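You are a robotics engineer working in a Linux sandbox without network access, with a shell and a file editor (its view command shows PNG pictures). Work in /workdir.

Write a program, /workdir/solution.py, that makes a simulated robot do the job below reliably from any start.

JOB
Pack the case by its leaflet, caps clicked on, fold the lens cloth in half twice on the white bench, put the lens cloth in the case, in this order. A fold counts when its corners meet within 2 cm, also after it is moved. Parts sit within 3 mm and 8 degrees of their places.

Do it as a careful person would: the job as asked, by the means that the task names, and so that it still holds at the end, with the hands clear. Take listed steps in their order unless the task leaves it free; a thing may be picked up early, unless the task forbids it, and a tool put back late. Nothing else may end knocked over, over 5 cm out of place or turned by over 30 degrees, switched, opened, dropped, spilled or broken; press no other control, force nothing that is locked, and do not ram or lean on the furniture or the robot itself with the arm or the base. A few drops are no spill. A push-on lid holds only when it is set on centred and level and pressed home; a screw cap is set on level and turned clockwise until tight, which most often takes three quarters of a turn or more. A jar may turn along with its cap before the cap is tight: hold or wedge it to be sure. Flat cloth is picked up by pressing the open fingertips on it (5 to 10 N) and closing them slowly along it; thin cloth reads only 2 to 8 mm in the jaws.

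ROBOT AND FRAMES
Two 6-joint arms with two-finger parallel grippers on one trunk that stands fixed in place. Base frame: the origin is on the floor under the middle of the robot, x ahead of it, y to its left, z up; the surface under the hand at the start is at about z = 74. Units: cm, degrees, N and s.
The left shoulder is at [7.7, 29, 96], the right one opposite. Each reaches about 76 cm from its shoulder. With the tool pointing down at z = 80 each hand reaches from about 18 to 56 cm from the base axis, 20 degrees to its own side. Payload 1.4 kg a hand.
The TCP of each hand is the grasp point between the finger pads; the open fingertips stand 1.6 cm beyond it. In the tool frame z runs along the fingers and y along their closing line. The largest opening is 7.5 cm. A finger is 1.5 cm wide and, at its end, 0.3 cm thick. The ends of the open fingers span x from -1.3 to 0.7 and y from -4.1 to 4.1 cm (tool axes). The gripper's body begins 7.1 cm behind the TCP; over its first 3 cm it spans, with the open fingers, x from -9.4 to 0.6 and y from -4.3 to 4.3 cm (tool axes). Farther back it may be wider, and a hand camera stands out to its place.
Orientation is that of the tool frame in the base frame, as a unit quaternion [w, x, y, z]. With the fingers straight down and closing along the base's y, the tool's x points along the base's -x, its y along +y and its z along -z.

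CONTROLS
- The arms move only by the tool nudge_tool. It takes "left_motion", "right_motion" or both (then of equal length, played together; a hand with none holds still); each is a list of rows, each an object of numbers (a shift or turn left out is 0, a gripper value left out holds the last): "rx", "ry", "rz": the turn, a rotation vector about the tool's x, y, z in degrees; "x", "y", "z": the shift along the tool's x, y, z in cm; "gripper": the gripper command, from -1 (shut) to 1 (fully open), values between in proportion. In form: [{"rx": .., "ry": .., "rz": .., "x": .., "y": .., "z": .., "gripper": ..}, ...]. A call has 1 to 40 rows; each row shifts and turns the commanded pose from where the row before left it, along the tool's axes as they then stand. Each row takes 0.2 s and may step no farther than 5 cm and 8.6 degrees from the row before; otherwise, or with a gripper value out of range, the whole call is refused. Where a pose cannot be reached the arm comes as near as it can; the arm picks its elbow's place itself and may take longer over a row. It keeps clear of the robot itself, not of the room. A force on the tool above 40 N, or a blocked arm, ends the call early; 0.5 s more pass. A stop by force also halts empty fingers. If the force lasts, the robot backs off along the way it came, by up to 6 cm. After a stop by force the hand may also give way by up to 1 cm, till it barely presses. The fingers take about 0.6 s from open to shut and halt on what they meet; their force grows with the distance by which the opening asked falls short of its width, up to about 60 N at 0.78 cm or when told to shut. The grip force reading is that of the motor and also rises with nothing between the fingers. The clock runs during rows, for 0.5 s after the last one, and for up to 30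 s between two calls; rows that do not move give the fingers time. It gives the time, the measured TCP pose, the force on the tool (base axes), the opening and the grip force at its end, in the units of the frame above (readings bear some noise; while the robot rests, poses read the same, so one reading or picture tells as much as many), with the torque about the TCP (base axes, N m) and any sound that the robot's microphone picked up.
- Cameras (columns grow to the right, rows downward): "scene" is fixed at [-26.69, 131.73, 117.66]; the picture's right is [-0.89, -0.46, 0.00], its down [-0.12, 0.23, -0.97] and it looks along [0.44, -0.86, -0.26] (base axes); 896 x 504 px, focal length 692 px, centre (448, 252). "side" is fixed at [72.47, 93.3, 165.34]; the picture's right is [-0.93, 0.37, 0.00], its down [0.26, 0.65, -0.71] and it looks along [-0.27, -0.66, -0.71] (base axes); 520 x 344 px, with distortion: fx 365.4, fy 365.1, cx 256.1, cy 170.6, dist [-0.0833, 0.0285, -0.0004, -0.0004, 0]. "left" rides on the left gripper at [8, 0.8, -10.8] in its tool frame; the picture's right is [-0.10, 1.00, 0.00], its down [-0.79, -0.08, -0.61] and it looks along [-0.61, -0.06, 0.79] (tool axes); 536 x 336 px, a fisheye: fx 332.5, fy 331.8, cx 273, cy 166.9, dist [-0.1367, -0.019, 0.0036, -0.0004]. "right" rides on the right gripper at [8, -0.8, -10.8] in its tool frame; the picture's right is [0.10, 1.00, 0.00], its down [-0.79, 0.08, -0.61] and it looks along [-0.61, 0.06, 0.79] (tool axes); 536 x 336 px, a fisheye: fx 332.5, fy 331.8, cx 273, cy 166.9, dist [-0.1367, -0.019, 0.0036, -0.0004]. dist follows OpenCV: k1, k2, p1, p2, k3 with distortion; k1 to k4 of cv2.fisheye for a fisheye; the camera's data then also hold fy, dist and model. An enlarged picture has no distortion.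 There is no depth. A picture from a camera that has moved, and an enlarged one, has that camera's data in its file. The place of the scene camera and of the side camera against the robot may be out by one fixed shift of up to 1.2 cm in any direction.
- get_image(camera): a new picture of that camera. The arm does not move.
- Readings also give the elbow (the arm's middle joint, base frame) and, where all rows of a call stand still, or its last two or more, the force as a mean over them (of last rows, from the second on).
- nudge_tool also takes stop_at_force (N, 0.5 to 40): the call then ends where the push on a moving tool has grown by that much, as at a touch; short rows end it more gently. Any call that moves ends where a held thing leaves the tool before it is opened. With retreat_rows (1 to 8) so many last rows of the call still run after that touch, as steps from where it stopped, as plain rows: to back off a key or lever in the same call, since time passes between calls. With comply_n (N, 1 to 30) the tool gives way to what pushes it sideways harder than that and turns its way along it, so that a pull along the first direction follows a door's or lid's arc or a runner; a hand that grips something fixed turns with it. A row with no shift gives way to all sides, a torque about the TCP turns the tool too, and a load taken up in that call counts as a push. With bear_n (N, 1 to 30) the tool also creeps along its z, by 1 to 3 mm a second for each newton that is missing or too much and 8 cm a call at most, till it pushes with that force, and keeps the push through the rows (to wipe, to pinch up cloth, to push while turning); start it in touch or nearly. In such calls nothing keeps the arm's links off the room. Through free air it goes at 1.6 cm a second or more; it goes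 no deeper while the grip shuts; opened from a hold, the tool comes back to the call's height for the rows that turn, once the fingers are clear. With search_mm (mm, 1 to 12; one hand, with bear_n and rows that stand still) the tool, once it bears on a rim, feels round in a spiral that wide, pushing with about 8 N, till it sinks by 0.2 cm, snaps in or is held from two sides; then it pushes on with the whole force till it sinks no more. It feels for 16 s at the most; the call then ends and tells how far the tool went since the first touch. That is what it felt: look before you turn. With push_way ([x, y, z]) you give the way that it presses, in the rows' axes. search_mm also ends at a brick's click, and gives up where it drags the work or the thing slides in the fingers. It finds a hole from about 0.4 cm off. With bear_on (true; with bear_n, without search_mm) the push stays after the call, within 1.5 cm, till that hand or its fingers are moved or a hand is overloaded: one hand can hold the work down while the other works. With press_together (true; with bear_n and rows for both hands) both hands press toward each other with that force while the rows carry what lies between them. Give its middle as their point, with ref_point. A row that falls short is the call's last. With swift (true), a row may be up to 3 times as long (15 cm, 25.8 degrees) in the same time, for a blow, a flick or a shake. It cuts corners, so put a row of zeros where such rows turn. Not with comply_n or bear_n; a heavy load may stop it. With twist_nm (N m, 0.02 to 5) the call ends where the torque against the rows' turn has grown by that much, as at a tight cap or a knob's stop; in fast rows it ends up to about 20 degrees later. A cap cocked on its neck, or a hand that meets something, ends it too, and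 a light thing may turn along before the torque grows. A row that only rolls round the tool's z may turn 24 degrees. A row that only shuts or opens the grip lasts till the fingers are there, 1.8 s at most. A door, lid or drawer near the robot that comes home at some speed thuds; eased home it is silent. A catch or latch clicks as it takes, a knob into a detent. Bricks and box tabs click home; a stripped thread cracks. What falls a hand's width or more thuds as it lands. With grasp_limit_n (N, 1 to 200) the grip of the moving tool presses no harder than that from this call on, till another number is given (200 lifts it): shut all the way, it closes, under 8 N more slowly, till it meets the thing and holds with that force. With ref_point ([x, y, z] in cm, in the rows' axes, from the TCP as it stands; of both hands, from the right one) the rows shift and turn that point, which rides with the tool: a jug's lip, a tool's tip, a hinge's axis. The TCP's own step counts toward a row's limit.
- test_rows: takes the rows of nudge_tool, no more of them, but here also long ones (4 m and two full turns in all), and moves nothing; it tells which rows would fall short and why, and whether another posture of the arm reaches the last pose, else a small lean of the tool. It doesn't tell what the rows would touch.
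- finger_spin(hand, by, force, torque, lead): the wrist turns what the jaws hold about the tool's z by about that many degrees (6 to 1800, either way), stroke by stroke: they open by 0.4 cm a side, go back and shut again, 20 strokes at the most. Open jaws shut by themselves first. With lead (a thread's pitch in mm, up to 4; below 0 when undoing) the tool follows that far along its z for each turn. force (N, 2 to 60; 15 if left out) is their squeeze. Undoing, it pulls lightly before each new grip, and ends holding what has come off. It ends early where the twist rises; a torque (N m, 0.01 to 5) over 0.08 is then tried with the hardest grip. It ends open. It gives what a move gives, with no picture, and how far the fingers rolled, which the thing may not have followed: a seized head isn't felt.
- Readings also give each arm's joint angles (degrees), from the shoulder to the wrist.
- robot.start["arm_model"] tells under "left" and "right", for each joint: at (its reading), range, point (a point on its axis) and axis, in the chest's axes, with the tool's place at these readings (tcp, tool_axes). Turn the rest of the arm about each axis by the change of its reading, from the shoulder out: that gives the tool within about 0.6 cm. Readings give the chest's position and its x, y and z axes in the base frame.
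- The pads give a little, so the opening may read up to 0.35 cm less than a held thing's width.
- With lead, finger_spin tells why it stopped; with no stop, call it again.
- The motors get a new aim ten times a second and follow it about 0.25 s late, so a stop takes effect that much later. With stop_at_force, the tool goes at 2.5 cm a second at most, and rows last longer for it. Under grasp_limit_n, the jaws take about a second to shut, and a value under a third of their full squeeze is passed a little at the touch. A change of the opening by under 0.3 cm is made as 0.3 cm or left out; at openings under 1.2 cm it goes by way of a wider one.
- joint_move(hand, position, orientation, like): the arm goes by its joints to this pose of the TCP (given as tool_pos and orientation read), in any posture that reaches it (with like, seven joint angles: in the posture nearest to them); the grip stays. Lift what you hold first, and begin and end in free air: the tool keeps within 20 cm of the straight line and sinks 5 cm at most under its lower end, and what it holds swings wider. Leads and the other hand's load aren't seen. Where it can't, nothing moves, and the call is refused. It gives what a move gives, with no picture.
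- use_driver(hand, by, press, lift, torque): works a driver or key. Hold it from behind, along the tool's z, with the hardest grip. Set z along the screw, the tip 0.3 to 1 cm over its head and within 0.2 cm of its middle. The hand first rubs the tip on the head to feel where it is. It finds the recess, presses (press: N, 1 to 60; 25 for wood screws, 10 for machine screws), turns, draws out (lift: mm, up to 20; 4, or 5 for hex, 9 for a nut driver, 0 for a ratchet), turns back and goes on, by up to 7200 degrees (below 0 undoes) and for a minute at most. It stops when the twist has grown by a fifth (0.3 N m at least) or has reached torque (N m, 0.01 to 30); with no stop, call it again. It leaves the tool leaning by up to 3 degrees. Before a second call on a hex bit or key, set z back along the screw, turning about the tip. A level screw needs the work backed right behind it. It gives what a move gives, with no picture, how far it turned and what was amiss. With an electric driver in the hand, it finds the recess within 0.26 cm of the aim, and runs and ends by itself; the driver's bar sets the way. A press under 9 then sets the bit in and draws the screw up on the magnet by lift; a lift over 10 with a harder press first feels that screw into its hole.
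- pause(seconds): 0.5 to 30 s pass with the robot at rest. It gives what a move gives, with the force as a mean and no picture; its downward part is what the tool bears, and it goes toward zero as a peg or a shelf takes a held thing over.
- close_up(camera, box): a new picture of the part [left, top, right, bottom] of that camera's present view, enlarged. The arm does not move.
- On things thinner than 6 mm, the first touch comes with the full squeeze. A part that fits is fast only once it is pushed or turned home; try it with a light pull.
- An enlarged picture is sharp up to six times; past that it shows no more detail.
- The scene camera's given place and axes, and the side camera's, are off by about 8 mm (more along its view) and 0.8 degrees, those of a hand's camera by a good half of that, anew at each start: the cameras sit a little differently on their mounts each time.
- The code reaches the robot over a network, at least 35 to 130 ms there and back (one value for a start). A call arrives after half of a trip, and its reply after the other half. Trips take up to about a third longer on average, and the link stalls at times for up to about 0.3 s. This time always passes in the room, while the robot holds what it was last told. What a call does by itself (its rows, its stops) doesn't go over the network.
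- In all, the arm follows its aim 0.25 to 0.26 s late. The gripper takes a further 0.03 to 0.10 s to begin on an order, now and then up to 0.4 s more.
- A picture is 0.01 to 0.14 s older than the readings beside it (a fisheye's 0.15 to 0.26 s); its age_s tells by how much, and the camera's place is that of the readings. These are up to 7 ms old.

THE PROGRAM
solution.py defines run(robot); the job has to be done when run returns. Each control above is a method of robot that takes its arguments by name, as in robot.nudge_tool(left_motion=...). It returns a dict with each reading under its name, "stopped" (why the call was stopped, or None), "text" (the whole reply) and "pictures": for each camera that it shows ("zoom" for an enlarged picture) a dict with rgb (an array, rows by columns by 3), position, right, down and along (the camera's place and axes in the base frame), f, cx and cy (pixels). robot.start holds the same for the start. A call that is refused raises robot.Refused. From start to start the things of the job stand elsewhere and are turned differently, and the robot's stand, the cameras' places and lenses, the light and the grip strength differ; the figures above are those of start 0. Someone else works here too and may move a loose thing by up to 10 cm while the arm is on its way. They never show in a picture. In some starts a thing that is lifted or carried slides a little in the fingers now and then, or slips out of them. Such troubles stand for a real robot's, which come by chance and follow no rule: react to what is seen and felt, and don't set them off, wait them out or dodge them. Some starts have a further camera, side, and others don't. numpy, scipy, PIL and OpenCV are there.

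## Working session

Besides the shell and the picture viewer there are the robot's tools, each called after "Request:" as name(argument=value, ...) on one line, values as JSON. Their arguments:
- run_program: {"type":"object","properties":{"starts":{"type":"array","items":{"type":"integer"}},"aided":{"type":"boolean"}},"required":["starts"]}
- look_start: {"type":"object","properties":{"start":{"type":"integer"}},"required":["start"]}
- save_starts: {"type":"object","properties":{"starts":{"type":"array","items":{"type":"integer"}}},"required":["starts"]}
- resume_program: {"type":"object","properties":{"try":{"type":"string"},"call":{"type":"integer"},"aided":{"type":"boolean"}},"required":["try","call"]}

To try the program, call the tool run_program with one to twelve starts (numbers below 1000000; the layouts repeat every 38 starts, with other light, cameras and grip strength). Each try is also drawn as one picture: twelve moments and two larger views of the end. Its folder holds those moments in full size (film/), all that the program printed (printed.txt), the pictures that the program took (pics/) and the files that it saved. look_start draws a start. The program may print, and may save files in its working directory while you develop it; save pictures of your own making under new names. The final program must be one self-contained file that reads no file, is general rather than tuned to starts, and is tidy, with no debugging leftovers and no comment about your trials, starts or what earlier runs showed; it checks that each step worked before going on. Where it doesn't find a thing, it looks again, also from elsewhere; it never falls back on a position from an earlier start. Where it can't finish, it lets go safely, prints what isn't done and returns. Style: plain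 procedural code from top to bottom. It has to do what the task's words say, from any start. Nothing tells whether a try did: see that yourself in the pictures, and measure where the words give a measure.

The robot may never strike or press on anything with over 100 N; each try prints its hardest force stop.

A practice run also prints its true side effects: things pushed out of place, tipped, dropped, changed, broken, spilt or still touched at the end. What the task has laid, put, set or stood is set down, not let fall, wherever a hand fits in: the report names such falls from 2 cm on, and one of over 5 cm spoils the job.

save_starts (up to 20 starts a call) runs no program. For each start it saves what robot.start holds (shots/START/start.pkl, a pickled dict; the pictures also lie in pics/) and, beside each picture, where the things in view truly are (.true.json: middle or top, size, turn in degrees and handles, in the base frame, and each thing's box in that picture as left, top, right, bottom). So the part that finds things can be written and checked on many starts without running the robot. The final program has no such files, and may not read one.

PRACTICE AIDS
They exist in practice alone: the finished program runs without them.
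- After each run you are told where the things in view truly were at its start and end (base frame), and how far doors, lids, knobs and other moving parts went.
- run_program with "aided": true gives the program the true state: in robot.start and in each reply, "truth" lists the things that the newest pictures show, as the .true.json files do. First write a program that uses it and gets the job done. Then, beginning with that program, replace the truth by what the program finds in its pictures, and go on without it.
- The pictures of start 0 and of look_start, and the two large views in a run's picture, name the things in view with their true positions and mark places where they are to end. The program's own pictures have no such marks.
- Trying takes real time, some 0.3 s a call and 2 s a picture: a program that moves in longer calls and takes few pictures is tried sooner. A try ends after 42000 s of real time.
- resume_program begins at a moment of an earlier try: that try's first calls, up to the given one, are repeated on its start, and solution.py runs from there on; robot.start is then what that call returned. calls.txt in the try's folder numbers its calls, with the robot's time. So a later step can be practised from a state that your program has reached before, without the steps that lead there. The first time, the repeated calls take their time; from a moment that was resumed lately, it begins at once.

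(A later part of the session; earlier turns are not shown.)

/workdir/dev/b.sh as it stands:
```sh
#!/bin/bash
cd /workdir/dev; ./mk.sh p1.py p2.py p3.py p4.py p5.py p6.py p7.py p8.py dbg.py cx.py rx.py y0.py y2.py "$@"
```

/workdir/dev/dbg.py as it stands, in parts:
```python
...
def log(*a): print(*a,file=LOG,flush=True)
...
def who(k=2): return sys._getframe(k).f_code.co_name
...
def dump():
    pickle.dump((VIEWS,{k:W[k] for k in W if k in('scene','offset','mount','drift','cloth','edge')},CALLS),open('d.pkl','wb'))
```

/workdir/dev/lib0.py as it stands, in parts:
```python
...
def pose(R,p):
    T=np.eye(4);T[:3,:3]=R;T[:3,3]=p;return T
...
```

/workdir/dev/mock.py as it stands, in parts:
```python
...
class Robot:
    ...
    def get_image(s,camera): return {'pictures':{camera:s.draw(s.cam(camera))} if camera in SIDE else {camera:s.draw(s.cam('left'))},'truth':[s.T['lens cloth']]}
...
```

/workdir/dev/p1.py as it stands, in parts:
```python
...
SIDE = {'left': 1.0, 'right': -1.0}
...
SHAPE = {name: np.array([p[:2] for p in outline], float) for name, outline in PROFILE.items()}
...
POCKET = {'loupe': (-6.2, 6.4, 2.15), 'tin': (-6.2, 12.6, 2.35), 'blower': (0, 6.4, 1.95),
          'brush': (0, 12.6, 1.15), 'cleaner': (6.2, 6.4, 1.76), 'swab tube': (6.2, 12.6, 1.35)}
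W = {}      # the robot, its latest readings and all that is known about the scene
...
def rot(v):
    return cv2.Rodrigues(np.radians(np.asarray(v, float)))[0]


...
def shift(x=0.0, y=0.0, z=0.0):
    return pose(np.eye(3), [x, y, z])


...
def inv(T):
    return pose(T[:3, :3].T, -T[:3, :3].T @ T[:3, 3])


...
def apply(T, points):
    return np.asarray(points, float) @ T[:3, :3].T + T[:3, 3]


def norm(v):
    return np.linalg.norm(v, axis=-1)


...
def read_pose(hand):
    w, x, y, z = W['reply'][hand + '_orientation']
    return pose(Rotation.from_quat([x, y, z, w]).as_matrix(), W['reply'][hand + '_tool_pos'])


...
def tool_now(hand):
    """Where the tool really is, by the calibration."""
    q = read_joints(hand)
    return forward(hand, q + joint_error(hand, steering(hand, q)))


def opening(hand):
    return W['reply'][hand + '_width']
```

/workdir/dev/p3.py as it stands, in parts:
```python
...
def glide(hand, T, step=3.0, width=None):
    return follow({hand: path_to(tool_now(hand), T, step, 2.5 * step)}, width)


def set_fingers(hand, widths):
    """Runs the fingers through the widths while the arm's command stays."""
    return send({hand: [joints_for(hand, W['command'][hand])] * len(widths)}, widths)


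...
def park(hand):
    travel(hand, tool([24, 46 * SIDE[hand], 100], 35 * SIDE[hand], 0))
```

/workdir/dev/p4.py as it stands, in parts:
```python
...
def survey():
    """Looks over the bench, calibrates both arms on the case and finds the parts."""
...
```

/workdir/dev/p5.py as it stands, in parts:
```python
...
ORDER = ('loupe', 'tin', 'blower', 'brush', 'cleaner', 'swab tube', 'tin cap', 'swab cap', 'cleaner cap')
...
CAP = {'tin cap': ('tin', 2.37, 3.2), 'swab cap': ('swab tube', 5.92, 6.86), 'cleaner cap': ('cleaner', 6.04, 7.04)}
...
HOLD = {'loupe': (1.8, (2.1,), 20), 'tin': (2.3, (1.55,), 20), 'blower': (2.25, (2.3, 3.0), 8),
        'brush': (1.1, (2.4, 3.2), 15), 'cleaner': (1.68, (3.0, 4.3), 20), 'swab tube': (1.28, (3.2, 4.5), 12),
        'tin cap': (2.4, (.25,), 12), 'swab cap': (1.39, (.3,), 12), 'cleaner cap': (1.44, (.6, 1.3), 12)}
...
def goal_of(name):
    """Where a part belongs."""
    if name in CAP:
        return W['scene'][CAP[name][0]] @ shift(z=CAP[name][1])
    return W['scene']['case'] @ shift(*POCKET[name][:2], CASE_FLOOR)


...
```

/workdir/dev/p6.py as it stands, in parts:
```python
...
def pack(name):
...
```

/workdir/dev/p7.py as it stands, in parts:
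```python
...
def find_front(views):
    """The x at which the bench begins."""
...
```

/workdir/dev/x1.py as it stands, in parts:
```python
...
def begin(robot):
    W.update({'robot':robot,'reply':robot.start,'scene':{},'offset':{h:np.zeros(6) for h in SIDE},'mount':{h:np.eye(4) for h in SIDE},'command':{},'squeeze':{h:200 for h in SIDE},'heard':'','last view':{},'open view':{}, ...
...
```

```bash
cd /workdir/dev; cat > y4.py <<'EOF'
NAMES={'polish tin':'tin','eye loupe':'loupe','lens brush':'brush','dust blower':'blower','swab tube':'swab tube','lens cleaner':'cleaner','cleaner cap':'cleaner cap','swab cap':'swab cap','polish cap':'tin cap','blue case':'case','lens cloth':'cloth'}
TRUE={};HELD={}
_call2=call
def call(tool_name,**a):
    r=_call2(tool_name,**a);now={NAMES[t['name']]:(np.array(t['centre']),t.get('tilt',0)) for t in r.get('truth',[]) if t['name'] in NAMES}
    for n,(c,tilt) in now.items():
        h=[h for h in SIDE if n in SHAPE and norm(read_pose(h)[:3,3]-c)<6 and abs(opening(h)-2*HOLD[n][0])<.5 and r[h+'_gripper_force']>3]
        if h:
            g=apply(inv(tool_now(h[0])),c)
            if n in HELD and (norm(g-HELD[n][0])>.3 or abs(tilt-HELD[n][1])>6): log('   SLIDE',len(CALLS),n,g-HELD[n][0],'tilt',HELD[n][1],tilt,'z',c[2],'t',round(r['time_s']-HELD[n][2],1),who(4),who(5))
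            HELD[n]=(g,tilt,HELD[n][2] if n in HELD else r['time_s'])
        else:
            if n in TRUE and n!='cloth' and (norm(c-TRUE[n][0])>.45 or abs(tilt-TRUE[n][1])>5) or n=='cloth' and n in TRUE and norm(c-TRUE[n][0])>1 and 'floor' not in W: log('   DROP' if n in HELD else '   MOVED',len(CALLS),n,TRUE[n][0],c,tilt,who(4),who(5))
            HELD.pop(n,None)
    TRUE.update(now);return r
SEAT={'tin':76.1,'loupe':76.3,'brush':78.3,'blower':79.1,'swab tube':77.9,'cleaner':78.6,'tin cap':77.5,'swab cap':81.2,'cleaner cap':82.0}
def verdict():
    T={}
    for cam in ('scene','left','right'): T.update({NAMES[t['name']]:t for t in W['robot'].get_image(camera=cam).get('truth',[]) if t['name'] in NAMES})
    if 'case' not in T: return
    C=pose(rot([0,0,T['case']['yaw']+90]),T['case']['centre']);bad=[]
    for n in ORDER:
        c,tilt=(np.array(T[n]['centre']),T[n]['tilt']) if n in T else TRUE[n];d=apply(inv(C),c)[:2]-POCKET[CAP[n][0] if n in CAP else n][:2]
        if norm(d)>.35 or abs(c[2]-SEAT[n])>.15 or tilt>5: bad.append((n,d.round(1).tolist(),round(float(c[2]-SEAT[n]),1),tilt))
    print('PACK',bad or 'OK');log('PACK',bad or 'OK')
EOF
cat > x31.py <<'EOF'
def run(robot):
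    begin(robot)
    try:
        views=survey();W['front']=find_front(views)
        for name in ORDER:
            try: pack(name)
            except Trouble:
                log(traceback.format_exc()[-200:]);print('FAILED',traceback.format_exc()[-60:]);h=W['active'];glide(h,shift(z=8)@tool_now(h));park(h);set_fingers(h,[7.5]*2);W['squeeze'][h]=200;W['scene'][name]=goal_of(name)
    except Exception: log(traceback.format_exc());print('FAILED',traceback.format_exc()[-100:])
    verdict();dump()
EOF
./b.sh y4.py x31.py && timeout 550 python3 mock.py 23; tail -3 /tmp/mock/log.txt
```

```text
MOCK 23 done 122 calls 223 s sim 91 s real
   fit v131 case 1.00 112 [-0.05 -0.05  0.   -0.02 -0.02  0.03] see_held
   fit v131 cleaner 0.99 256 [-0.03  0.01 -0.01 -0.02 -0.1  -0.  ] see_held
   held-goal [-0.   -0.   -0.04] tilt [-0.   -0.01] [-0.11  0.03] click_on
```

Request:
run_program(starts=[42,49,38,39,40,44,48,52,64,69,55,57], aided=true)

```text
start 42: the program ran to its end; ended at 407 s after 374 calls; force stops 0; side effects: none; picture: runs/078_start42/film.png
truly, at the start (base frame, cm): polish tin middle [31.2, -34.3, 75.6], turned -82.0 degrees; eye loupe middle [37.9, -22.4, 75.8], turned -93.0 degrees; lens brush middle [37.7, -28.2, 77.8], turned 51.0 degrees; dust blower middle [34.0, -43.2, 78.6], turned 106.0 degrees; swab tube middle [38.0, -8.8, 77.5], turned -84.0 degrees; lens cleaner middle [29.7, -26.4, 78.1], turned -116.0 degrees; cleaner cap middle [36.3, -3.0, 75.3], turned 171.0 degrees; swab cap middle [28.4, -4.0, 74.7], turned -64.0 degrees; polish cap middle [29.4, -19.3, 74.6], turned -78.0 degrees; lens cloth middle [47.6, 25.7, 74.0], its own corners [[33.2, 40.5, 74.1], [32.8, 12.4, 74.1], [61.1, 11.4, 74.1], [61.6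, 39.5, 74.1]], 100% lying open; white bench top [59.0, -1.5, 74.0], turned -90.0 degrees; case top [53.0, -25.9, 74.5], turned -90.0 degrees; blue case middle [53.0, -19.5, 75.2], turned -90.0 degrees
truly, at the end (base frame, cm): polish tin middle [46.8, -7.0, 76.1], turned 8.0 degrees; eye loupe middle [46.8, -13.1, 76.3], turned -83.0 degrees; lens brush middle [53.0, -7.0, 78.3], turned 81.0 degrees; dust blower middle [53.0, -13.1, 79.1], turned 156.0 degrees; swab tube middle [59.2, -6.9, 77.9], turned -106.0 degrees; lens cleaner middle [59.3, -13.1, 78.6], turned -146.0 degrees; cleaner cap middle [59.3, -13.1, 82.0], turned 152.0 degrees; swab cap middle [59.2, -6.9, 81.2], turned -114.0 degrees; polish cap middle [46.8, -7.0, 77.5], turned -108.0 degrees; lens cloth middle [47.6, 25.7, 74.0], its own corners [[33.2, 40.5, 74.1], [32.8, 12.4, 74.1], [61.1, 11.4, 74.1], [61.6, 39.5, 74.1]], 100% lying open; white bench top [59.0, -1.5, 74.0], turned -90.0 degrees; case top [53.0, -25.9, 74.5], turned -90.0 degrees; blue case middle [53.0, -19.5, 75.2], turned -90.0 degrees; leaflet middle [78.7, -11.6, 87.3], turned -82.0 degrees
PACK OK

start 49: the program ran to its end; ended at 455 s after 402 calls; force stops 0; side effects: none; picture: runs/078_start49/film.png
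truly, at the start (base frame, cm): polish tin middle [38.0, -22.0, 75.6], turned -149.0 degrees; eye loupe middle [39.4, -46.9, 75.8], turned -65.0 degrees; lens brush middle [28.4, -19.5, 77.8], turned 173.0 degrees; dust blower middle [30.0, -39.6, 78.6], turned -156.0 degrees; swab tube middle [38.0, -32.6, 77.5], turned -173.0 degrees; lens cleaner middle [34.2, -14.1, 78.1], turned 105.0 degrees; cleaner cap middle [33.0, -5.1, 75.3], turned 153.0 degrees; swab cap middle [38.8, -6.2, 74.7], turned -56.0 degrees; polish cap middle [29.2, -28.3, 74.6], turned 79.0 degrees; lens cloth middle [51.2, 20.3, 74.0], its own corners [[39.4, 37.3, 74.1], [34.4, 9.7, 74.1], [62.2, 4.1, 74.1], [67.3, 31.7, 74.1]], 100% lying open; white bench top [59.0, -6.5, 74.0], turned -90.0 degrees; case top [53.0, -30.9, 74.5], turned -90.0 degrees; blue case middle [53.0, -24.5, 75.2], turned -90.0 degrees
truly, at the end (base frame, cm): polish tin middle [46.9, -11.9, 76.1], turned -129.0 degrees; eye loupe middle [46.8, -18.1, 76.3], turned 9.0 degrees; lens brush middle [53.0, -11.9, 78.3], turned 164.0 degrees; dust blower middle [52.3, -18.4, 79.3], turned -116.0 degrees; swab tube middle [59.2, -12.0, 77.9], turned -162.0 degrees; lens cleaner middle [60.5, -18.0, 79.0], turned 91.0 degrees; cleaner cap middle [56.2, -19.5, 77.2], turned 86.0 degrees; swab cap middle [59.2, -12.0, 81.2], turned -57.0 degrees; polish cap middle [46.9, -11.9, 77.5], turned 39.0 degrees; lens cloth middle [51.2, 20.3, 74.0], its own corners [[39.4, 37.3, 74.1], [34.4, 9.7, 74.1], [62.2, 4.1, 74.1], [67.3, 31.7, 74.1]], 100% lying open; white bench top [59.0, -6.5, 74.0], turned -90.0 degrees; case top [53.0, -31.0, 74.5], turned -90.0 degrees; blue case middle [53.0, -24.6, 75.2], turned -90.0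 degrees; leaflet middle [78.4, -24.5, 87.3], turned -92.0 degrees; spot lens middle [37.5, 76.5, 74.5], turned -90.0 degrees; lamp hood middle [47.5, 73.0, 76.8], turned -90.0 degrees
PACK [('blower', [-0.7, -0.2], 0.2, 11), ('cleaner', [1.3, 0.2], 0.4, 23), ('cleaner cap', [-3.0, -1.3], -4.8, 180)]

start 38: the program ran to its end; ended at 463 s after 439 calls; force stops 0; side effects: ck brush on the floor; ck swabs on the floor; picture: runs/078_start38/film.png
truly, at the start (base frame, cm): polish tin middle [50.0, -36.8, 75.6], turned -76.0 degrees; eye loupe middle [42.6, -5.4, 75.8], turned 135.0 degrees; lens brush middle [50.4, 5.6, 77.8], turned 85.0 degrees; dust blower middle [42.1, -26.5, 78.6], turned -91.0 degrees; swab tube middle [42.6, -18.0, 77.5], turned 134.0 degrees; lens cleaner middle [36.1, -23.1, 78.1], turned 18.0 degrees; cleaner cap middle [33.7, 13.6, 75.3], turned 55.0 degrees; swab cap middle [43.3, 4.5, 74.7], turned -6.0 degrees; polish cap middle [34.0, -12.3, 74.6], turned -91.0 degrees; lens cloth middle [58.3, 26.6, 74.0], its own corners [[41.6, 38.7, 74.1], [46.1, 10.9, 74.1], [74.1, 14.9, 74.1], [69.6, 42.7, 74.1]], 100% lying open; white bench top [64.0, 3.5, 74.0], turned -90.0 degrees; case top [58.0, -20.9, 74.5], turned -90.0 degrees; blue case middle [58.0, -14.5, 75.2], turned -90.0 degrees
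truly, at the end (base frame, cm): polish tin middle [51.8, -1.9, 76.1], turned -27.0 degrees; eye loupe middle [51.8, -8.1, 76.3], turned 135.0 degrees; lens brush middle [34.2, -72.7, 1.1], turned -169.0 degrees; dust blower middle [57.7, -8.7, 79.3], turned -70.0 degrees; swab tube middle [-1.8, -63.1, 1.3], turned 176.0 degrees; lens cleaner middle [64.2, -8.2, 78.6], turned 17.0 degrees; cleaner cap middle [64.2, -8.2, 82.0], turned 13.0 degrees; swab cap middle [61.4, -2.9, 76.6], turned -22.0 degrees; polish cap middle [51.8, -1.9, 77.5], turned -91.0 degrees; lens cloth middle [58.3, 26.6, 74.0], its own corners [[41.6, 38.7, 74.1], [46.1, 10.9, 74.1], [74.1, 14.9, 74.1], [69.6, 42.7, 74.1]], 100% lying open; white bench top [64.0, 3.5, 74.0], turned -90.0 degrees; case top [58.0, -20.9, 74.5], turned -90.0 degrees; blue case middle [58.0, -14.5, 75.2], turned -90.0 degrees; leaflet middle [85.0, -0.8, 87.3], turned -88.0 degrees
FAILED <run_path>.Trouble: there is no free way for the right hand

FAILED n' % name)
<run_path>.Trouble: the swab tube does not go in

PACK [('blower', [-0.3, -0.6], 0.2, 9), ('brush', [-23.8, -70.8], -77.2, 89), ('swab tube', [-66.0, -61.2], -76.6, 90), ('swab cap', [-2.8, -1.0], -4.6, 0)]

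start 39: the program ran to its end; ended at 496 s after 479 calls; force stops 0; side effects: none; picture: runs/078_start39/film.png
truly, at the start (base frame, cm): polish tin middle [42.4, -23.5, 75.6], turned -41.0 degrees; eye loupe middle [42.0, -5.8, 75.8], turned 174.0 degrees; lens brush middle [38.9, 3.1, 77.8], turned -133.0 degrees; dust blower middle [56.3, -32.5, 78.6], turned 122.0 degrees; swab tube middle [37.0, 11.0, 77.5], turned -70.0 degrees; lens cleaner middle [44.4, 10.0, 78.1], turned 159.0 degrees; cleaner cap middle [44.2, 3.6, 75.3], turned 179.0 degrees; swab cap middle [35.8, -3.3, 74.7], turned -80.0 degrees; polish cap middle [31.0, -17.1, 74.6], turned -64.0 degrees; lens cloth middle [51.8, 36.0, 74.0], its own corners [[31.9, 41.9, 74.1], [45.4, 17.2, 74.1], [70.5, 30.3, 74.1], [57.1, 55.0, 74.1]], 100% lying open; white bench top [64.0, 8.5, 74.0], turned -90.0 degrees; case top [58.0, -15.9, 74.5], turned -90.0 degrees; blue case middle [58.0, -9.5, 75.2], turned -90.0 degrees
truly, at the end (base frame, cm): polish tin middle [51.8, 3.1, 76.1], turned -20.0 degrees; eye loupe middle [51.9, -3.1, 76.3], turned -155.0 degrees; lens brush middle [58.0, 3.1, 78.3], turned -139.0 degrees; dust blower middle [59.8, -1.6, 79.1], turned 143.0 degrees; swab tube middle [64.2, 3.1, 77.9], turned -59.0 degrees; lens cleaner middle [64.3, -3.1, 78.6], turned 112.0 degrees; cleaner cap middle [64.3, -3.1, 82.0], turned 169.0 degrees; swab cap middle [64.2, 3.1, 81.2], turned -50.0 degrees; polish cap middle [51.8, 3.1, 77.5], turned -26.0 degrees; lens cloth middle [51.8, 36.0, 74.0], its own corners [[31.9, 41.9, 74.1], [45.4, 17.2, 74.1], [70.5, 30.3, 74.1], [57.1, 55.0, 74.1]], 100% lying open; white bench top [64.0, 8.5, 74.0],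 turned -90.0 degrees; case top [58.0, -15.9, 74.5], turned -90.0 degrees; blue case middle [58.0, -9.5, 75.2], turned -90.0 degrees; leaflet middle [81.6, -6.2, 87.3], turned -94.0 degrees
PACK [('blower', [1.8, 1.5], 0.0, 46)]

start 40: the program ran to its end; ended at 426 s after 393 calls; force stops 0; side effects: none; picture: runs/078_start40/film.png
truly, at the start (base frame, cm): polish tin middle [32.6, -22.6, 75.6], turned 166.0 degrees; eye loupe middle [41.4, -40.7, 75.8], turned 97.0 degrees; lens brush middle [21.5, -10.8, 77.8], turned -116.0 degrees; dust blower middle [25.6, -33.8, 78.6], turned 62.0 degrees; swab tube middle [23.6, 0.8, 77.5], turned -37.0 degrees; lens cleaner middle [33.2, -13.3, 78.1], turned -110.0 degrees; cleaner cap middle [32.9, 4.2, 75.3], turned -62.0 degrees; swab cap middle [28.1, -8.2, 74.7], turned 176.0 degrees; polish cap middle [24.5, -19.0, 74.6], turned 15.0 degrees; lens cloth middle [42.8, 28.2, 74.0], its own corners [[23.9, 36.8, 74.1], [33.8, 10.5, 74.1], [60.5, 19.9, 74.1], [50.7, 46.2, 74.1]], 100% lying open; white bench top [54.0, 3.5, 74.0], turned -90.0 degrees; case top [48.0, -20.9, 74.5], turned -90.0 degrees; blue case middle [48.0, -14.5, 75.2], turned -90.0 degrees
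truly, at the end (base frame, cm): polish tin middle [41.8, -2.0, 76.1], turned -164.0 degrees; eye loupe middle [41.8, -8.2, 76.3], turned 166.0 degrees; lens brush middle [21.5, -10.8, 77.8], turned -116.0 degrees; dust blower middle [25.6, -33.8, 78.6], turned 62.0 degrees; swab tube middle [54.2, -2.0, 77.9], turned -107.0 degrees; lens cleaner middle [54.1, -8.2, 78.6], turned -120.0 degrees; cleaner cap middle [54.1, -8.2, 82.0], turned -92.0 degrees; swab cap middle [54.2, -2.0, 81.2], turned 106.0 degrees; polish cap middle [42.2, -1.5, 77.8], turned -15.0 degrees; lens cloth middle [42.8, 28.2, 74.0], its own corners [[23.9, 36.8, 74.1], [33.8, 10.5, 74.1], [60.5, 19.9, 74.1], [50.7, 46.2, 74.1]], 100% lying open; white bench top [54.0, 3.5, 74.0], turned -90.0 degrees; case top [48.0, -20.9, 74.5], turned -90.0 degrees; blue case middle [48.0, -14.5, 75.2], turned -90.0 degrees; leaflet middle [74.6, -13.3, 87.3], turned -86.0 degrees
FAILED <run_path>.Trouble: there is no free way for the right hand

PACK [('blower', [-22.4, -25.7], -0.5, 0), ('brush', [-26.5, -8.9], -0.5, 0), ('tin cap', [0.4, 0.4], 0.3, 18)]

start 44: the program ran to its end; ended at 635 s after 648 calls; force stops 0; side effects: ck cleaner on the floor; picture: runs/078_start44/film.png
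truly, at the start (base frame, cm): polish tin middle [41.8, -21.6, 75.6], turned -82.0 degrees; eye loupe middle [39.5, 15.6, 75.8], turned -176.0 degrees; lens brush middle [47.9, -7.6, 77.8], turned -89.0 degrees; dust blower middle [49.9, -42.2, 78.6], turned 51.0 degrees; swab tube middle [46.8, -27.7, 77.5], turned -31.0 degrees; lens cleaner middle [49.0, 2.8, 78.1], turned 37.0 degrees; cleaner cap middle [42.3, 2.3, 75.3], turned 174.0 degrees; swab cap middle [39.9, -7.7, 74.7], turned -107.0 degrees; polish cap middle [47.0, -13.1, 74.6], turned -7.0 degrees; lens cloth middle [54.9, 25.3, 74.0], its own corners [[39.0, 38.5, 74.1], [41.6, 10.4, 74.1], [69.9, 12.6, 74.1], [67.3, 40.6, 74.1]], 100% lying open; white bench top [69.0, 3.5, 74.0], turned -90.0 degrees; case top [63.0, -20.9, 74.5], turned -90.0 degrees; blue case middle [63.0, -14.5, 75.2], turned -90.0 degrees
truly, at the end (base frame, cm): polish tin middle [56.8, -1.9, 76.1], turned -61.0 degrees; eye loupe middle [56.7, -8.1, 76.3], turned 174.0 degrees; lens brush middle [63.0, -1.9, 78.3], turned -109.0 degrees; dust blower middle [63.1, -8.1, 79.1], turned 93.0 degrees; swab tube middle [69.2, -1.9, 77.9], turned -12.0 degrees; lens cleaner middle [34.5, -52.9, 1.7], turned -124.0 degrees; cleaner cap middle [69.3, -8.0, 76.1], turned 93.0 degrees; swab cap middle [69.2, -1.9, 81.2], turned -139.0 degrees; polish cap middle [56.8, -1.9, 77.5], turned 13.0 degrees; lens cloth middle [54.9, 25.3, 74.0], its own corners [[39.0, 38.5, 74.1], [41.7, 10.4, 74.1], [69.9, 12.6, 74.1], [67.3, 40.6, 74.1]], 100% lying open; white bench top [69.0, 3.5, 74.0], turned -90.0 degrees; case top [63.0, -20.9, 74.5], turned -90.0 degrees; blue case middle [63.0, -14.5, 75.2], turned -90.0 degrees; leaflet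 middle [86.6, -16.5, 87.3], turned -96.0 degrees
FAILED  in' % name)
<run_path>.Trouble: the cleaner does not go in

PACK [('cleaner', [-34.7, -44.8], -76.9, 90), ('cleaner cap', [0.1, 0.1], -5.9, 108)]

start 48: the program ran to its end; ended at 599 s after 565 calls; force stops 0; side effects: ck blower on the floor; picture: runs/078_start48/film.png
truly, at the start (base frame, cm): polish tin middle [55.2, -37.2, 75.6], turned -91.0 degrees; eye loupe middle [40.8, -20.8, 75.8], turned 139.0 degrees; lens brush middle [49.8, 3.7, 77.8], turned -177.0 degrees; dust blower middle [47.3, -28.2, 78.6], turned -171.0 degrees; swab tube middle [41.3, -34.6, 77.5], turned 176.0 degrees; lens cleaner middle [48.4, -9.7, 78.1], turned 58.0 degrees; cleaner cap middle [38.2, 10.6, 75.3], turned -22.0 degrees; swab cap middle [43.0, -0.1, 74.7], turned 6.0 degrees; polish cap middle [41.1, -10.1, 74.6], turned 26.0 degrees; lens cloth middle [61.3, 31.5, 74.0], its own corners [[45.8, 45.1, 74.1], [47.6, 17.1, 74.1], [75.9, 18.3, 74.4], [74.2, 46.4, 74.1]], 100% lying open; white bench top [69.0, 8.5, 74.0], turned -90.0 degrees; case top [63.0, -15.9, 74.5], turned -90.0 degrees
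truly, at the end (base frame, cm): polish tin middle [56.7, 3.1, 76.1], turned -72.0 degrees; eye loupe middle [56.8, -3.2, 76.3], turned 170.0 degrees; lens brush middle [63.0, 3.1, 78.3], turned -177.0 degrees; dust blower middle [69.1, -77.2, 2.1], turned -116.0 degrees; swab tube middle [69.2, 3.0, 77.9], turned -121.0 degrees; lens cleaner middle [69.1, -3.2, 78.6], turned 64.0 degrees; cleaner cap middle [69.1, -3.2, 82.1], turned -56.0 degrees; swab cap middle [69.2, 3.0, 81.2], turned 25.0 degrees; polish cap middle [56.7, 3.1, 77.5], turned 46.0 degrees; lens cloth middle [61.3, 31.5, 74.0], its own corners [[45.8, 45.1, 74.1], [47.6, 17.1, 74.1], [75.9, 18.3, 74.4], [74.2, 46.4, 74.1]], 100% lying open; white bench top [69.0, 8.5, 74.0], turned -90.0 degrees; case top [63.0, -15.9, 74.5], turned -90.0 degrees; blue case middle [63.0, -9.5, 75.2], turned -90.0 degrees; leaflet middle [87.3, 2.4, 87.3], turned -82.0 degrees
FAILED o in' % name)
<run_path>.Trouble: the blower does not go in

PACK [('blower', [6.1, -74.1], -77.0, 93)]

start 52: the program ran to its end; ended at 428 s after 414 calls; force stops 0; side effects: ck blower on the floor; picture: runs/078_start52/film.png
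truly, at the start (base frame, cm): polish tin middle [41.4, -38.1, 75.6], turned -83.0 degrees; eye loupe middle [48.7, -14.3, 75.8], turned -99.0 degrees; lens brush middle [47.9, -7.1, 77.8], turned -152.0 degrees; dust blower middle [57.4, -45.2, 78.6], turned 39.0 degrees; swab tube middle [49.5, -30.1, 77.5], turned 164.0 degrees; lens cleaner middle [42.0, -27.0, 78.1], turned -85.0 degrees; cleaner cap middle [38.3, 5.8, 75.3], turned 114.0 degrees; swab cap middle [45.7, 2.6, 74.7], turned -108.0 degrees; polish cap middle [39.2, -13.2, 74.6], turned -110.0 degrees; lens cloth middle [58.0, 28.8, 74.0], its own corners [[45.1, 44.9, 74.1], [41.9, 17.0, 74.1], [70.0, 13.3, 74.1], [73.3, 41.2, 74.1]], 100% lying open; white bench top [69.0, 3.5, 74.0], turned -90.0 degrees; case top [63.0, -20.9, 74.5], turned -90.0 degrees; blue case middle [63.0, -14.5, 75.2], turned -90.0 degrees
truly, at the end (base frame, cm): polish tin middle [56.7, -1.9, 76.1], turned -35.0 degrees; eye loupe middle [56.8, -7.8, 77.0], turned -69.0 degrees; lens brush middle [62.9, -1.9, 78.3], turned -171.0 degrees; dust blower middle [35.6, -61.2, 2.1], turned 127.0 degrees; swab tube middle [49.5, -30.1, 77.5], turned 164.0 degrees; lens cleaner middle [37.8, -30.7, 75.7], turned -49.0 degrees; cleaner cap middle [38.3, 5.8, 75.3], turned 114.0 degrees; swab cap middle [45.7, 2.6, 74.7], turned -108.0 degrees; polish cap middle [39.2, -13.2, 74.6], turned -110.0 degrees; lens cloth middle [58.0, 28.8, 74.0], its own corners [[45.1, 44.9, 74.1], [41.9, 17.0, 74.1], [70.0, 13.3, 74.1], [73.3, 41.2, 74.1]], 100% lying open; white bench top [69.0, 3.5, 74.0], turned -90.0 degrees; case top [63.0, -20.9, 74.5], turned -90.0 degrees; blue case middle [63.0, -14.5, 75.2], turned -90.0 degrees
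FAILED o in' % name)
<run_path>.Trouble: the blower does not go in

FAILED <run_path>.Trouble: there is no free way for the right hand

FAILED is no free way for the %s hand' % hand)
<run_path>.Trouble: there is no free way for the right hand

PACK [('loupe', [-0.0, 0.3], 0.7, 16), ('blower', [-27.4, -53.1], -77.0, 93), ('cleaner', [-31.4, -22.6], -2.9, 90), ('swab tube', [-19.7, -28.2], -0.4, 0), ('tin cap', [-17.6, -11.3], -2.9, 0), ('swab cap', [-23.5, 4.5], -6.5, 0), ('cleaner cap', [-30.9, 13.9], -6.7, 0)]

start 64: the program ran to its end; ended at 341 s after 303 calls; force stops 0; side effects: none; picture: runs/078_start64/film.png
truly, at the start (base frame, cm): polish tin middle [24.5, -43.8, 75.6], turned -166.0 degrees; eye loupe middle [31.7, -46.7, 75.8], turned -68.0 degrees; lens brush middle [36.9, -8.7, 77.8], turned 71.0 degrees; dust blower middle [27.4, -25.4, 78.6], turned -96.0 degrees; swab tube middle [21.1, -27.7, 77.5], turned 174.0 degrees; lens cleaner middle [30.7, -11.7, 78.1], turned -71.0 degrees; cleaner cap middle [26.6, -4.8, 75.3], turned -125.0 degrees; swab cap middle [34.0, -21.5, 74.7], turned 68.0 degrees; polish cap middle [30.3, -33.4, 74.6], turned 87.0 degrees; lens cloth middle [45.2, 15.0, 74.0], its own corners [[28.1, 26.5, 74.1], [33.5, -1.1, 74.1], [61.4, 3.9, 74.1], [56.0, 31.5, 74.1]], 100% lying open; white bench top [54.0, -11.5, 74.0], turned -90.0 degrees; case top [48.0, -35.9, 74.5], turned -90.0 degrees; blue case middle [48.0, -29.5, 75.2], turned -90.0 degrees; leaflet middle [72.5, -25.2, 87.3], turned -81.0 degrees
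truly, at the end (base frame, cm): polish tin middle [41.8, -16.9, 76.1], turned -75.0 degrees; eye loupe middle [41.9, -22.7, 77.0], turned 10.0 degrees; lens brush middle [48.0, -17.0, 78.3], turned 60.0 degrees; dust blower middle [47.9, -23.1, 79.1], turned -95.0 degrees; swab tube middle [54.2, -16.9, 77.9], turned -58.0 degrees; lens cleaner middle [54.2, -23.1, 78.6], turned -101.0 degrees; cleaner cap middle [54.2, -23.1, 82.0], turned 176.0 degrees; swab cap middle [54.2, -16.9, 81.2], turned 67.0 degrees; polish cap middle [41.8, -16.9, 77.5], turned 157.0 degrees; lens cloth middle [45.2, 15.0, 74.0], its own corners [[28.1, 26.5, 74.1], [33.5, -1.1, 74.1], [61.4, 3.9, 74.1], [56.0, 31.5, 74.1]], 100% lying open; white bench top [54.0, -11.5, 74.0], turned -90.0 degrees; case top [48.0, -35.9, 74.5], turned -90.0 degrees; blue case middle [48.0, -29.5, 75.2], turned -90.0 degrees; leaflet middle [72.5, -25.2, 87.3], turned -81.0 degrees; lamp hood middle [42.5, 68.0, 76.8], turned -90.0 degrees; spot lens middle [32.5, 71.5, 74.5], turned -90.0 degrees
PACK [('loupe', [0.1, 0.4], 0.7, 24)]

start 69: the program ran to its end; ended at 615 s after 614 calls; force stops 0; side effects: none; picture: runs/078_start69/film.png
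truly, at the start (base frame, cm): polish tin middle [51.3, -58.2, 75.6], turned 174.0 degrees; eye loupe middle [38.6, -42.1, 75.8], turned 130.0 degrees; lens brush middle [39.8, -29.0, 77.8], turned 91.0 degrees; dust blower middle [46.3, -45.0, 78.6], turned 27.0 degrees; swab tube middle [38.0, -14.0, 77.5], turned -73.0 degrees; lens cleaner middle [47.5, -13.6, 78.1], turned 67.0 degrees; cleaner cap middle [39.0, -5.4, 75.3], turned 16.0 degrees; swab cap middle [46.6, -23.0, 74.7], turned 4.0 degrees; polish cap middle [37.8, -34.8, 74.6], turned -165.0 degrees; lens cloth middle [61.0, 10.7, 74.0], its own corners [[45.4, 24.2, 74.1], [47.4, -3.8, 74.1], [75.7, -2.4, 74.1], [73.8, 25.7, 74.1]], 100% lying open; white bench top [69.0, -11.5, 74.0], turned -90.0 degrees; case top [63.0, -35.9, 74.5], turned -90.0 degrees; blue case middle [63.0, -29.5, 75.2], turned -90.0 degrees
truly, at the end (base frame, cm): polish tin middle [56.7, -16.9, 76.1], turned -108.0 degrees; eye loupe middle [56.7, -23.2, 76.3], turned 170.0 degrees; lens brush middle [63.0, -16.9, 78.3], turned 106.0 degrees; dust blower middle [63.0, -23.1, 79.1], turned 56.0 degrees; swab tube middle [69.1, -16.9, 77.9], turned -92.0 degrees; lens cleaner middle [69.1, -23.1, 78.6], turned 59.0 degrees; cleaner cap middle [69.1, -23.1, 82.0], turned -10.0 degrees; swab cap middle [69.1, -16.9, 81.2], turned -4.0 degrees; polish cap middle [56.7, -16.9, 77.5], turned -154.0 degrees; lens cloth middle [61.0, 10.7, 74.0], its own corners [[45.4, 24.2, 74.1], [47.4, -3.8, 74.1], [75.7, -2.4, 74.1], [73.8, 25.7, 74.1]], 100% lying open; white bench top [69.0, -11.5, 74.0], turned -90.0 degrees; case top [63.0, -35.9, 74.5], turned -90.0 degrees; blue case middle [63.0, -29.5, 75.2], turned -90.0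 degrees; leaflet middle [87.6, -34.8, 87.3], turned -92.0 degrees; spot lens middle [47.5, 71.5, 74.5], turned -90.0 degrees
PACK OK

start 55: the program ran to its end; ended at 440 s after 427 calls; force stops 0; side effects: none; picture: runs/078_start55/film.png
truly, at the start (base frame, cm): polish tin middle [37.8, -42.3, 75.6], turned 170.0 degrees; eye loupe middle [52.1, -38.0, 75.8], turned 61.0 degrees; lens brush middle [33.4, -20.7, 77.8], turned -178.0 degrees; dust blower middle [26.5, -35.7, 78.6], turned -104.0 degrees; swab tube middle [35.1, -14.1, 77.5], turned -96.0 degrees; lens cleaner middle [31.0, -0.3, 78.1], turned -169.0 degrees; cleaner cap middle [26.5, 12.0, 75.3], turned -49.0 degrees; swab cap middle [30.2, -7.4, 74.7], turned -78.0 degrees; polish cap middle [22.6, -23.3, 74.6], turned 27.0 degrees; lens cloth middle [46.8, 22.6, 74.0], its own corners [[31.0, 35.9, 74.1], [33.4, 7.9, 74.1], [61.7, 9.8, 74.1], [59.3, 37.8, 74.1]], 100% lying open; white bench top [54.0, 3.5, 74.0], turned -90.0 degrees; case top [48.0, -20.9, 74.5], turned -90.0 degrees; blue case middle [48.0, -14.5, 75.2], turned -90.0 degrees
truly, at the end (base frame, cm): polish tin middle [41.8, -2.0, 76.1], turned -120.0 degrees; eye loupe middle [41.8, -8.1, 76.3], turned 125.0 degrees; lens brush middle [48.1, -1.9, 78.3], turned -148.0 degrees; dust blower middle [48.0, -8.2, 79.1], turned -54.0 degrees; swab tube middle [54.2, -1.9, 77.9], turned -95.0 degrees; lens cleaner middle [54.2, -8.1, 78.6], turned 162.0 degrees; cleaner cap middle [54.2, -8.1, 82.0], turned -98.0 degrees; swab cap middle [54.2, -1.9, 81.2], turned -109.0 degrees; polish cap middle [41.8, -2.0, 77.6], turned 119.0 degrees; lens cloth middle [46.8, 22.6, 74.0], its own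 corners [[31.0, 35.9, 74.1], [33.4, 7.9, 74.1], [61.7, 9.8, 74.1], [59.3, 37.8, 74.1]], 100% lying open; white bench top [54.0, 3.5, 74.0], turned -90.0 degrees; case top [48.0, -20.9, 74.5], turned -90.0 degrees; blue case middle [48.0, -14.5, 75.2], turned -90.0 degrees; leaflet middle [71.1, -16.2, 87.3], turned -87.0 degrees
PACK OK

start 57: the program ran to its end; ended at 437 s after 404 calls; force stops 0; side effects: none; picture: runs/078_start57/film.png
truly, at the start (base frame, cm): polish tin middle [31.9, -27.5, 75.6], turned 58.0 degrees; eye loupe middle [31.9, -35.8, 75.8], turned -111.0 degrees; lens brush middle [31.7, -1.7, 77.8], turned -168.0 degrees; dust blower middle [31.6, -43.4, 78.6], turned 43.0 degrees; swab tube middle [40.3, 0.8, 77.5], turned -103.0 degrees; lens cleaner middle [34.6, -11.9, 78.1], turned 15.0 degrees; cleaner cap middle [22.6, 9.1, 75.3], turned 179.0 degrees; swab cap middle [24.7, -2.9, 74.7], turned -143.0 degrees; polish cap middle [26.4, -17.6, 74.6], turned 80.0 degrees; lens cloth middle [42.9, 20.7, 74.0], its own corners [[26.6, 33.3, 74.1], [30.2, 5.4, 74.1], [58.3, 8.5, 74.1], [54.8, 36.4, 74.1]], 100% lying open; white bench top [54.0, -1.5, 74.0], turned -90.0 degrees; case top [48.0, -25.9, 74.5], turned -90.0 degrees; blue case middle [48.0, -19.5, 75.2], turned -90.0 degrees
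truly, at the end (base frame, cm): polish tin middle [41.9, -6.9, 76.1], turned 54.0 degrees; eye loupe middle [41.8, -13.1, 76.3], turned -71.0 degrees; lens brush middle [48.1, -6.9, 78.3], turned 172.0 degrees; dust blower middle [47.9, -13.1, 79.1], turned 93.0 degrees; swab tube middle [54.3, -6.9, 77.9], turned -123.0 degrees; lens cleaner middle [54.2, -13.0, 78.6], turned 5.0 degrees; cleaner cap middle [54.2, -13.0, 82.0], turned 108.0 degrees; swab cap middle [54.3, -6.9, 81.2], turned 167.0 degrees; polish cap middle [41.9, -6.9, 77.5], turned 39.0 degrees; lens cloth middle [42.9, 20.7, 74.0], its own corners [[26.6, 33.3, 74.1], [30.2, 5.4, 74.1], [58.3, 8.5, 74.1], [54.8, 36.4, 74.1]], 100% lying open; white bench top [54.0, -1.5, 74.0], turned -90.0 degrees; case top [48.0, -25.9, 74.5], turned -90.0 degrees; blue case middle [48.0, -19.5, 75.2], turned -90.0 degrees; leaflet middle [72.8, -18.9, 87.3], turned -83.0 degrees; lamp hood middle [42.5, 78.0, 76.8], turned -90.0 degrees; spot lens middle [32.5, 81.5, 74.5], turned -90.0 degrees
PACK OK
```

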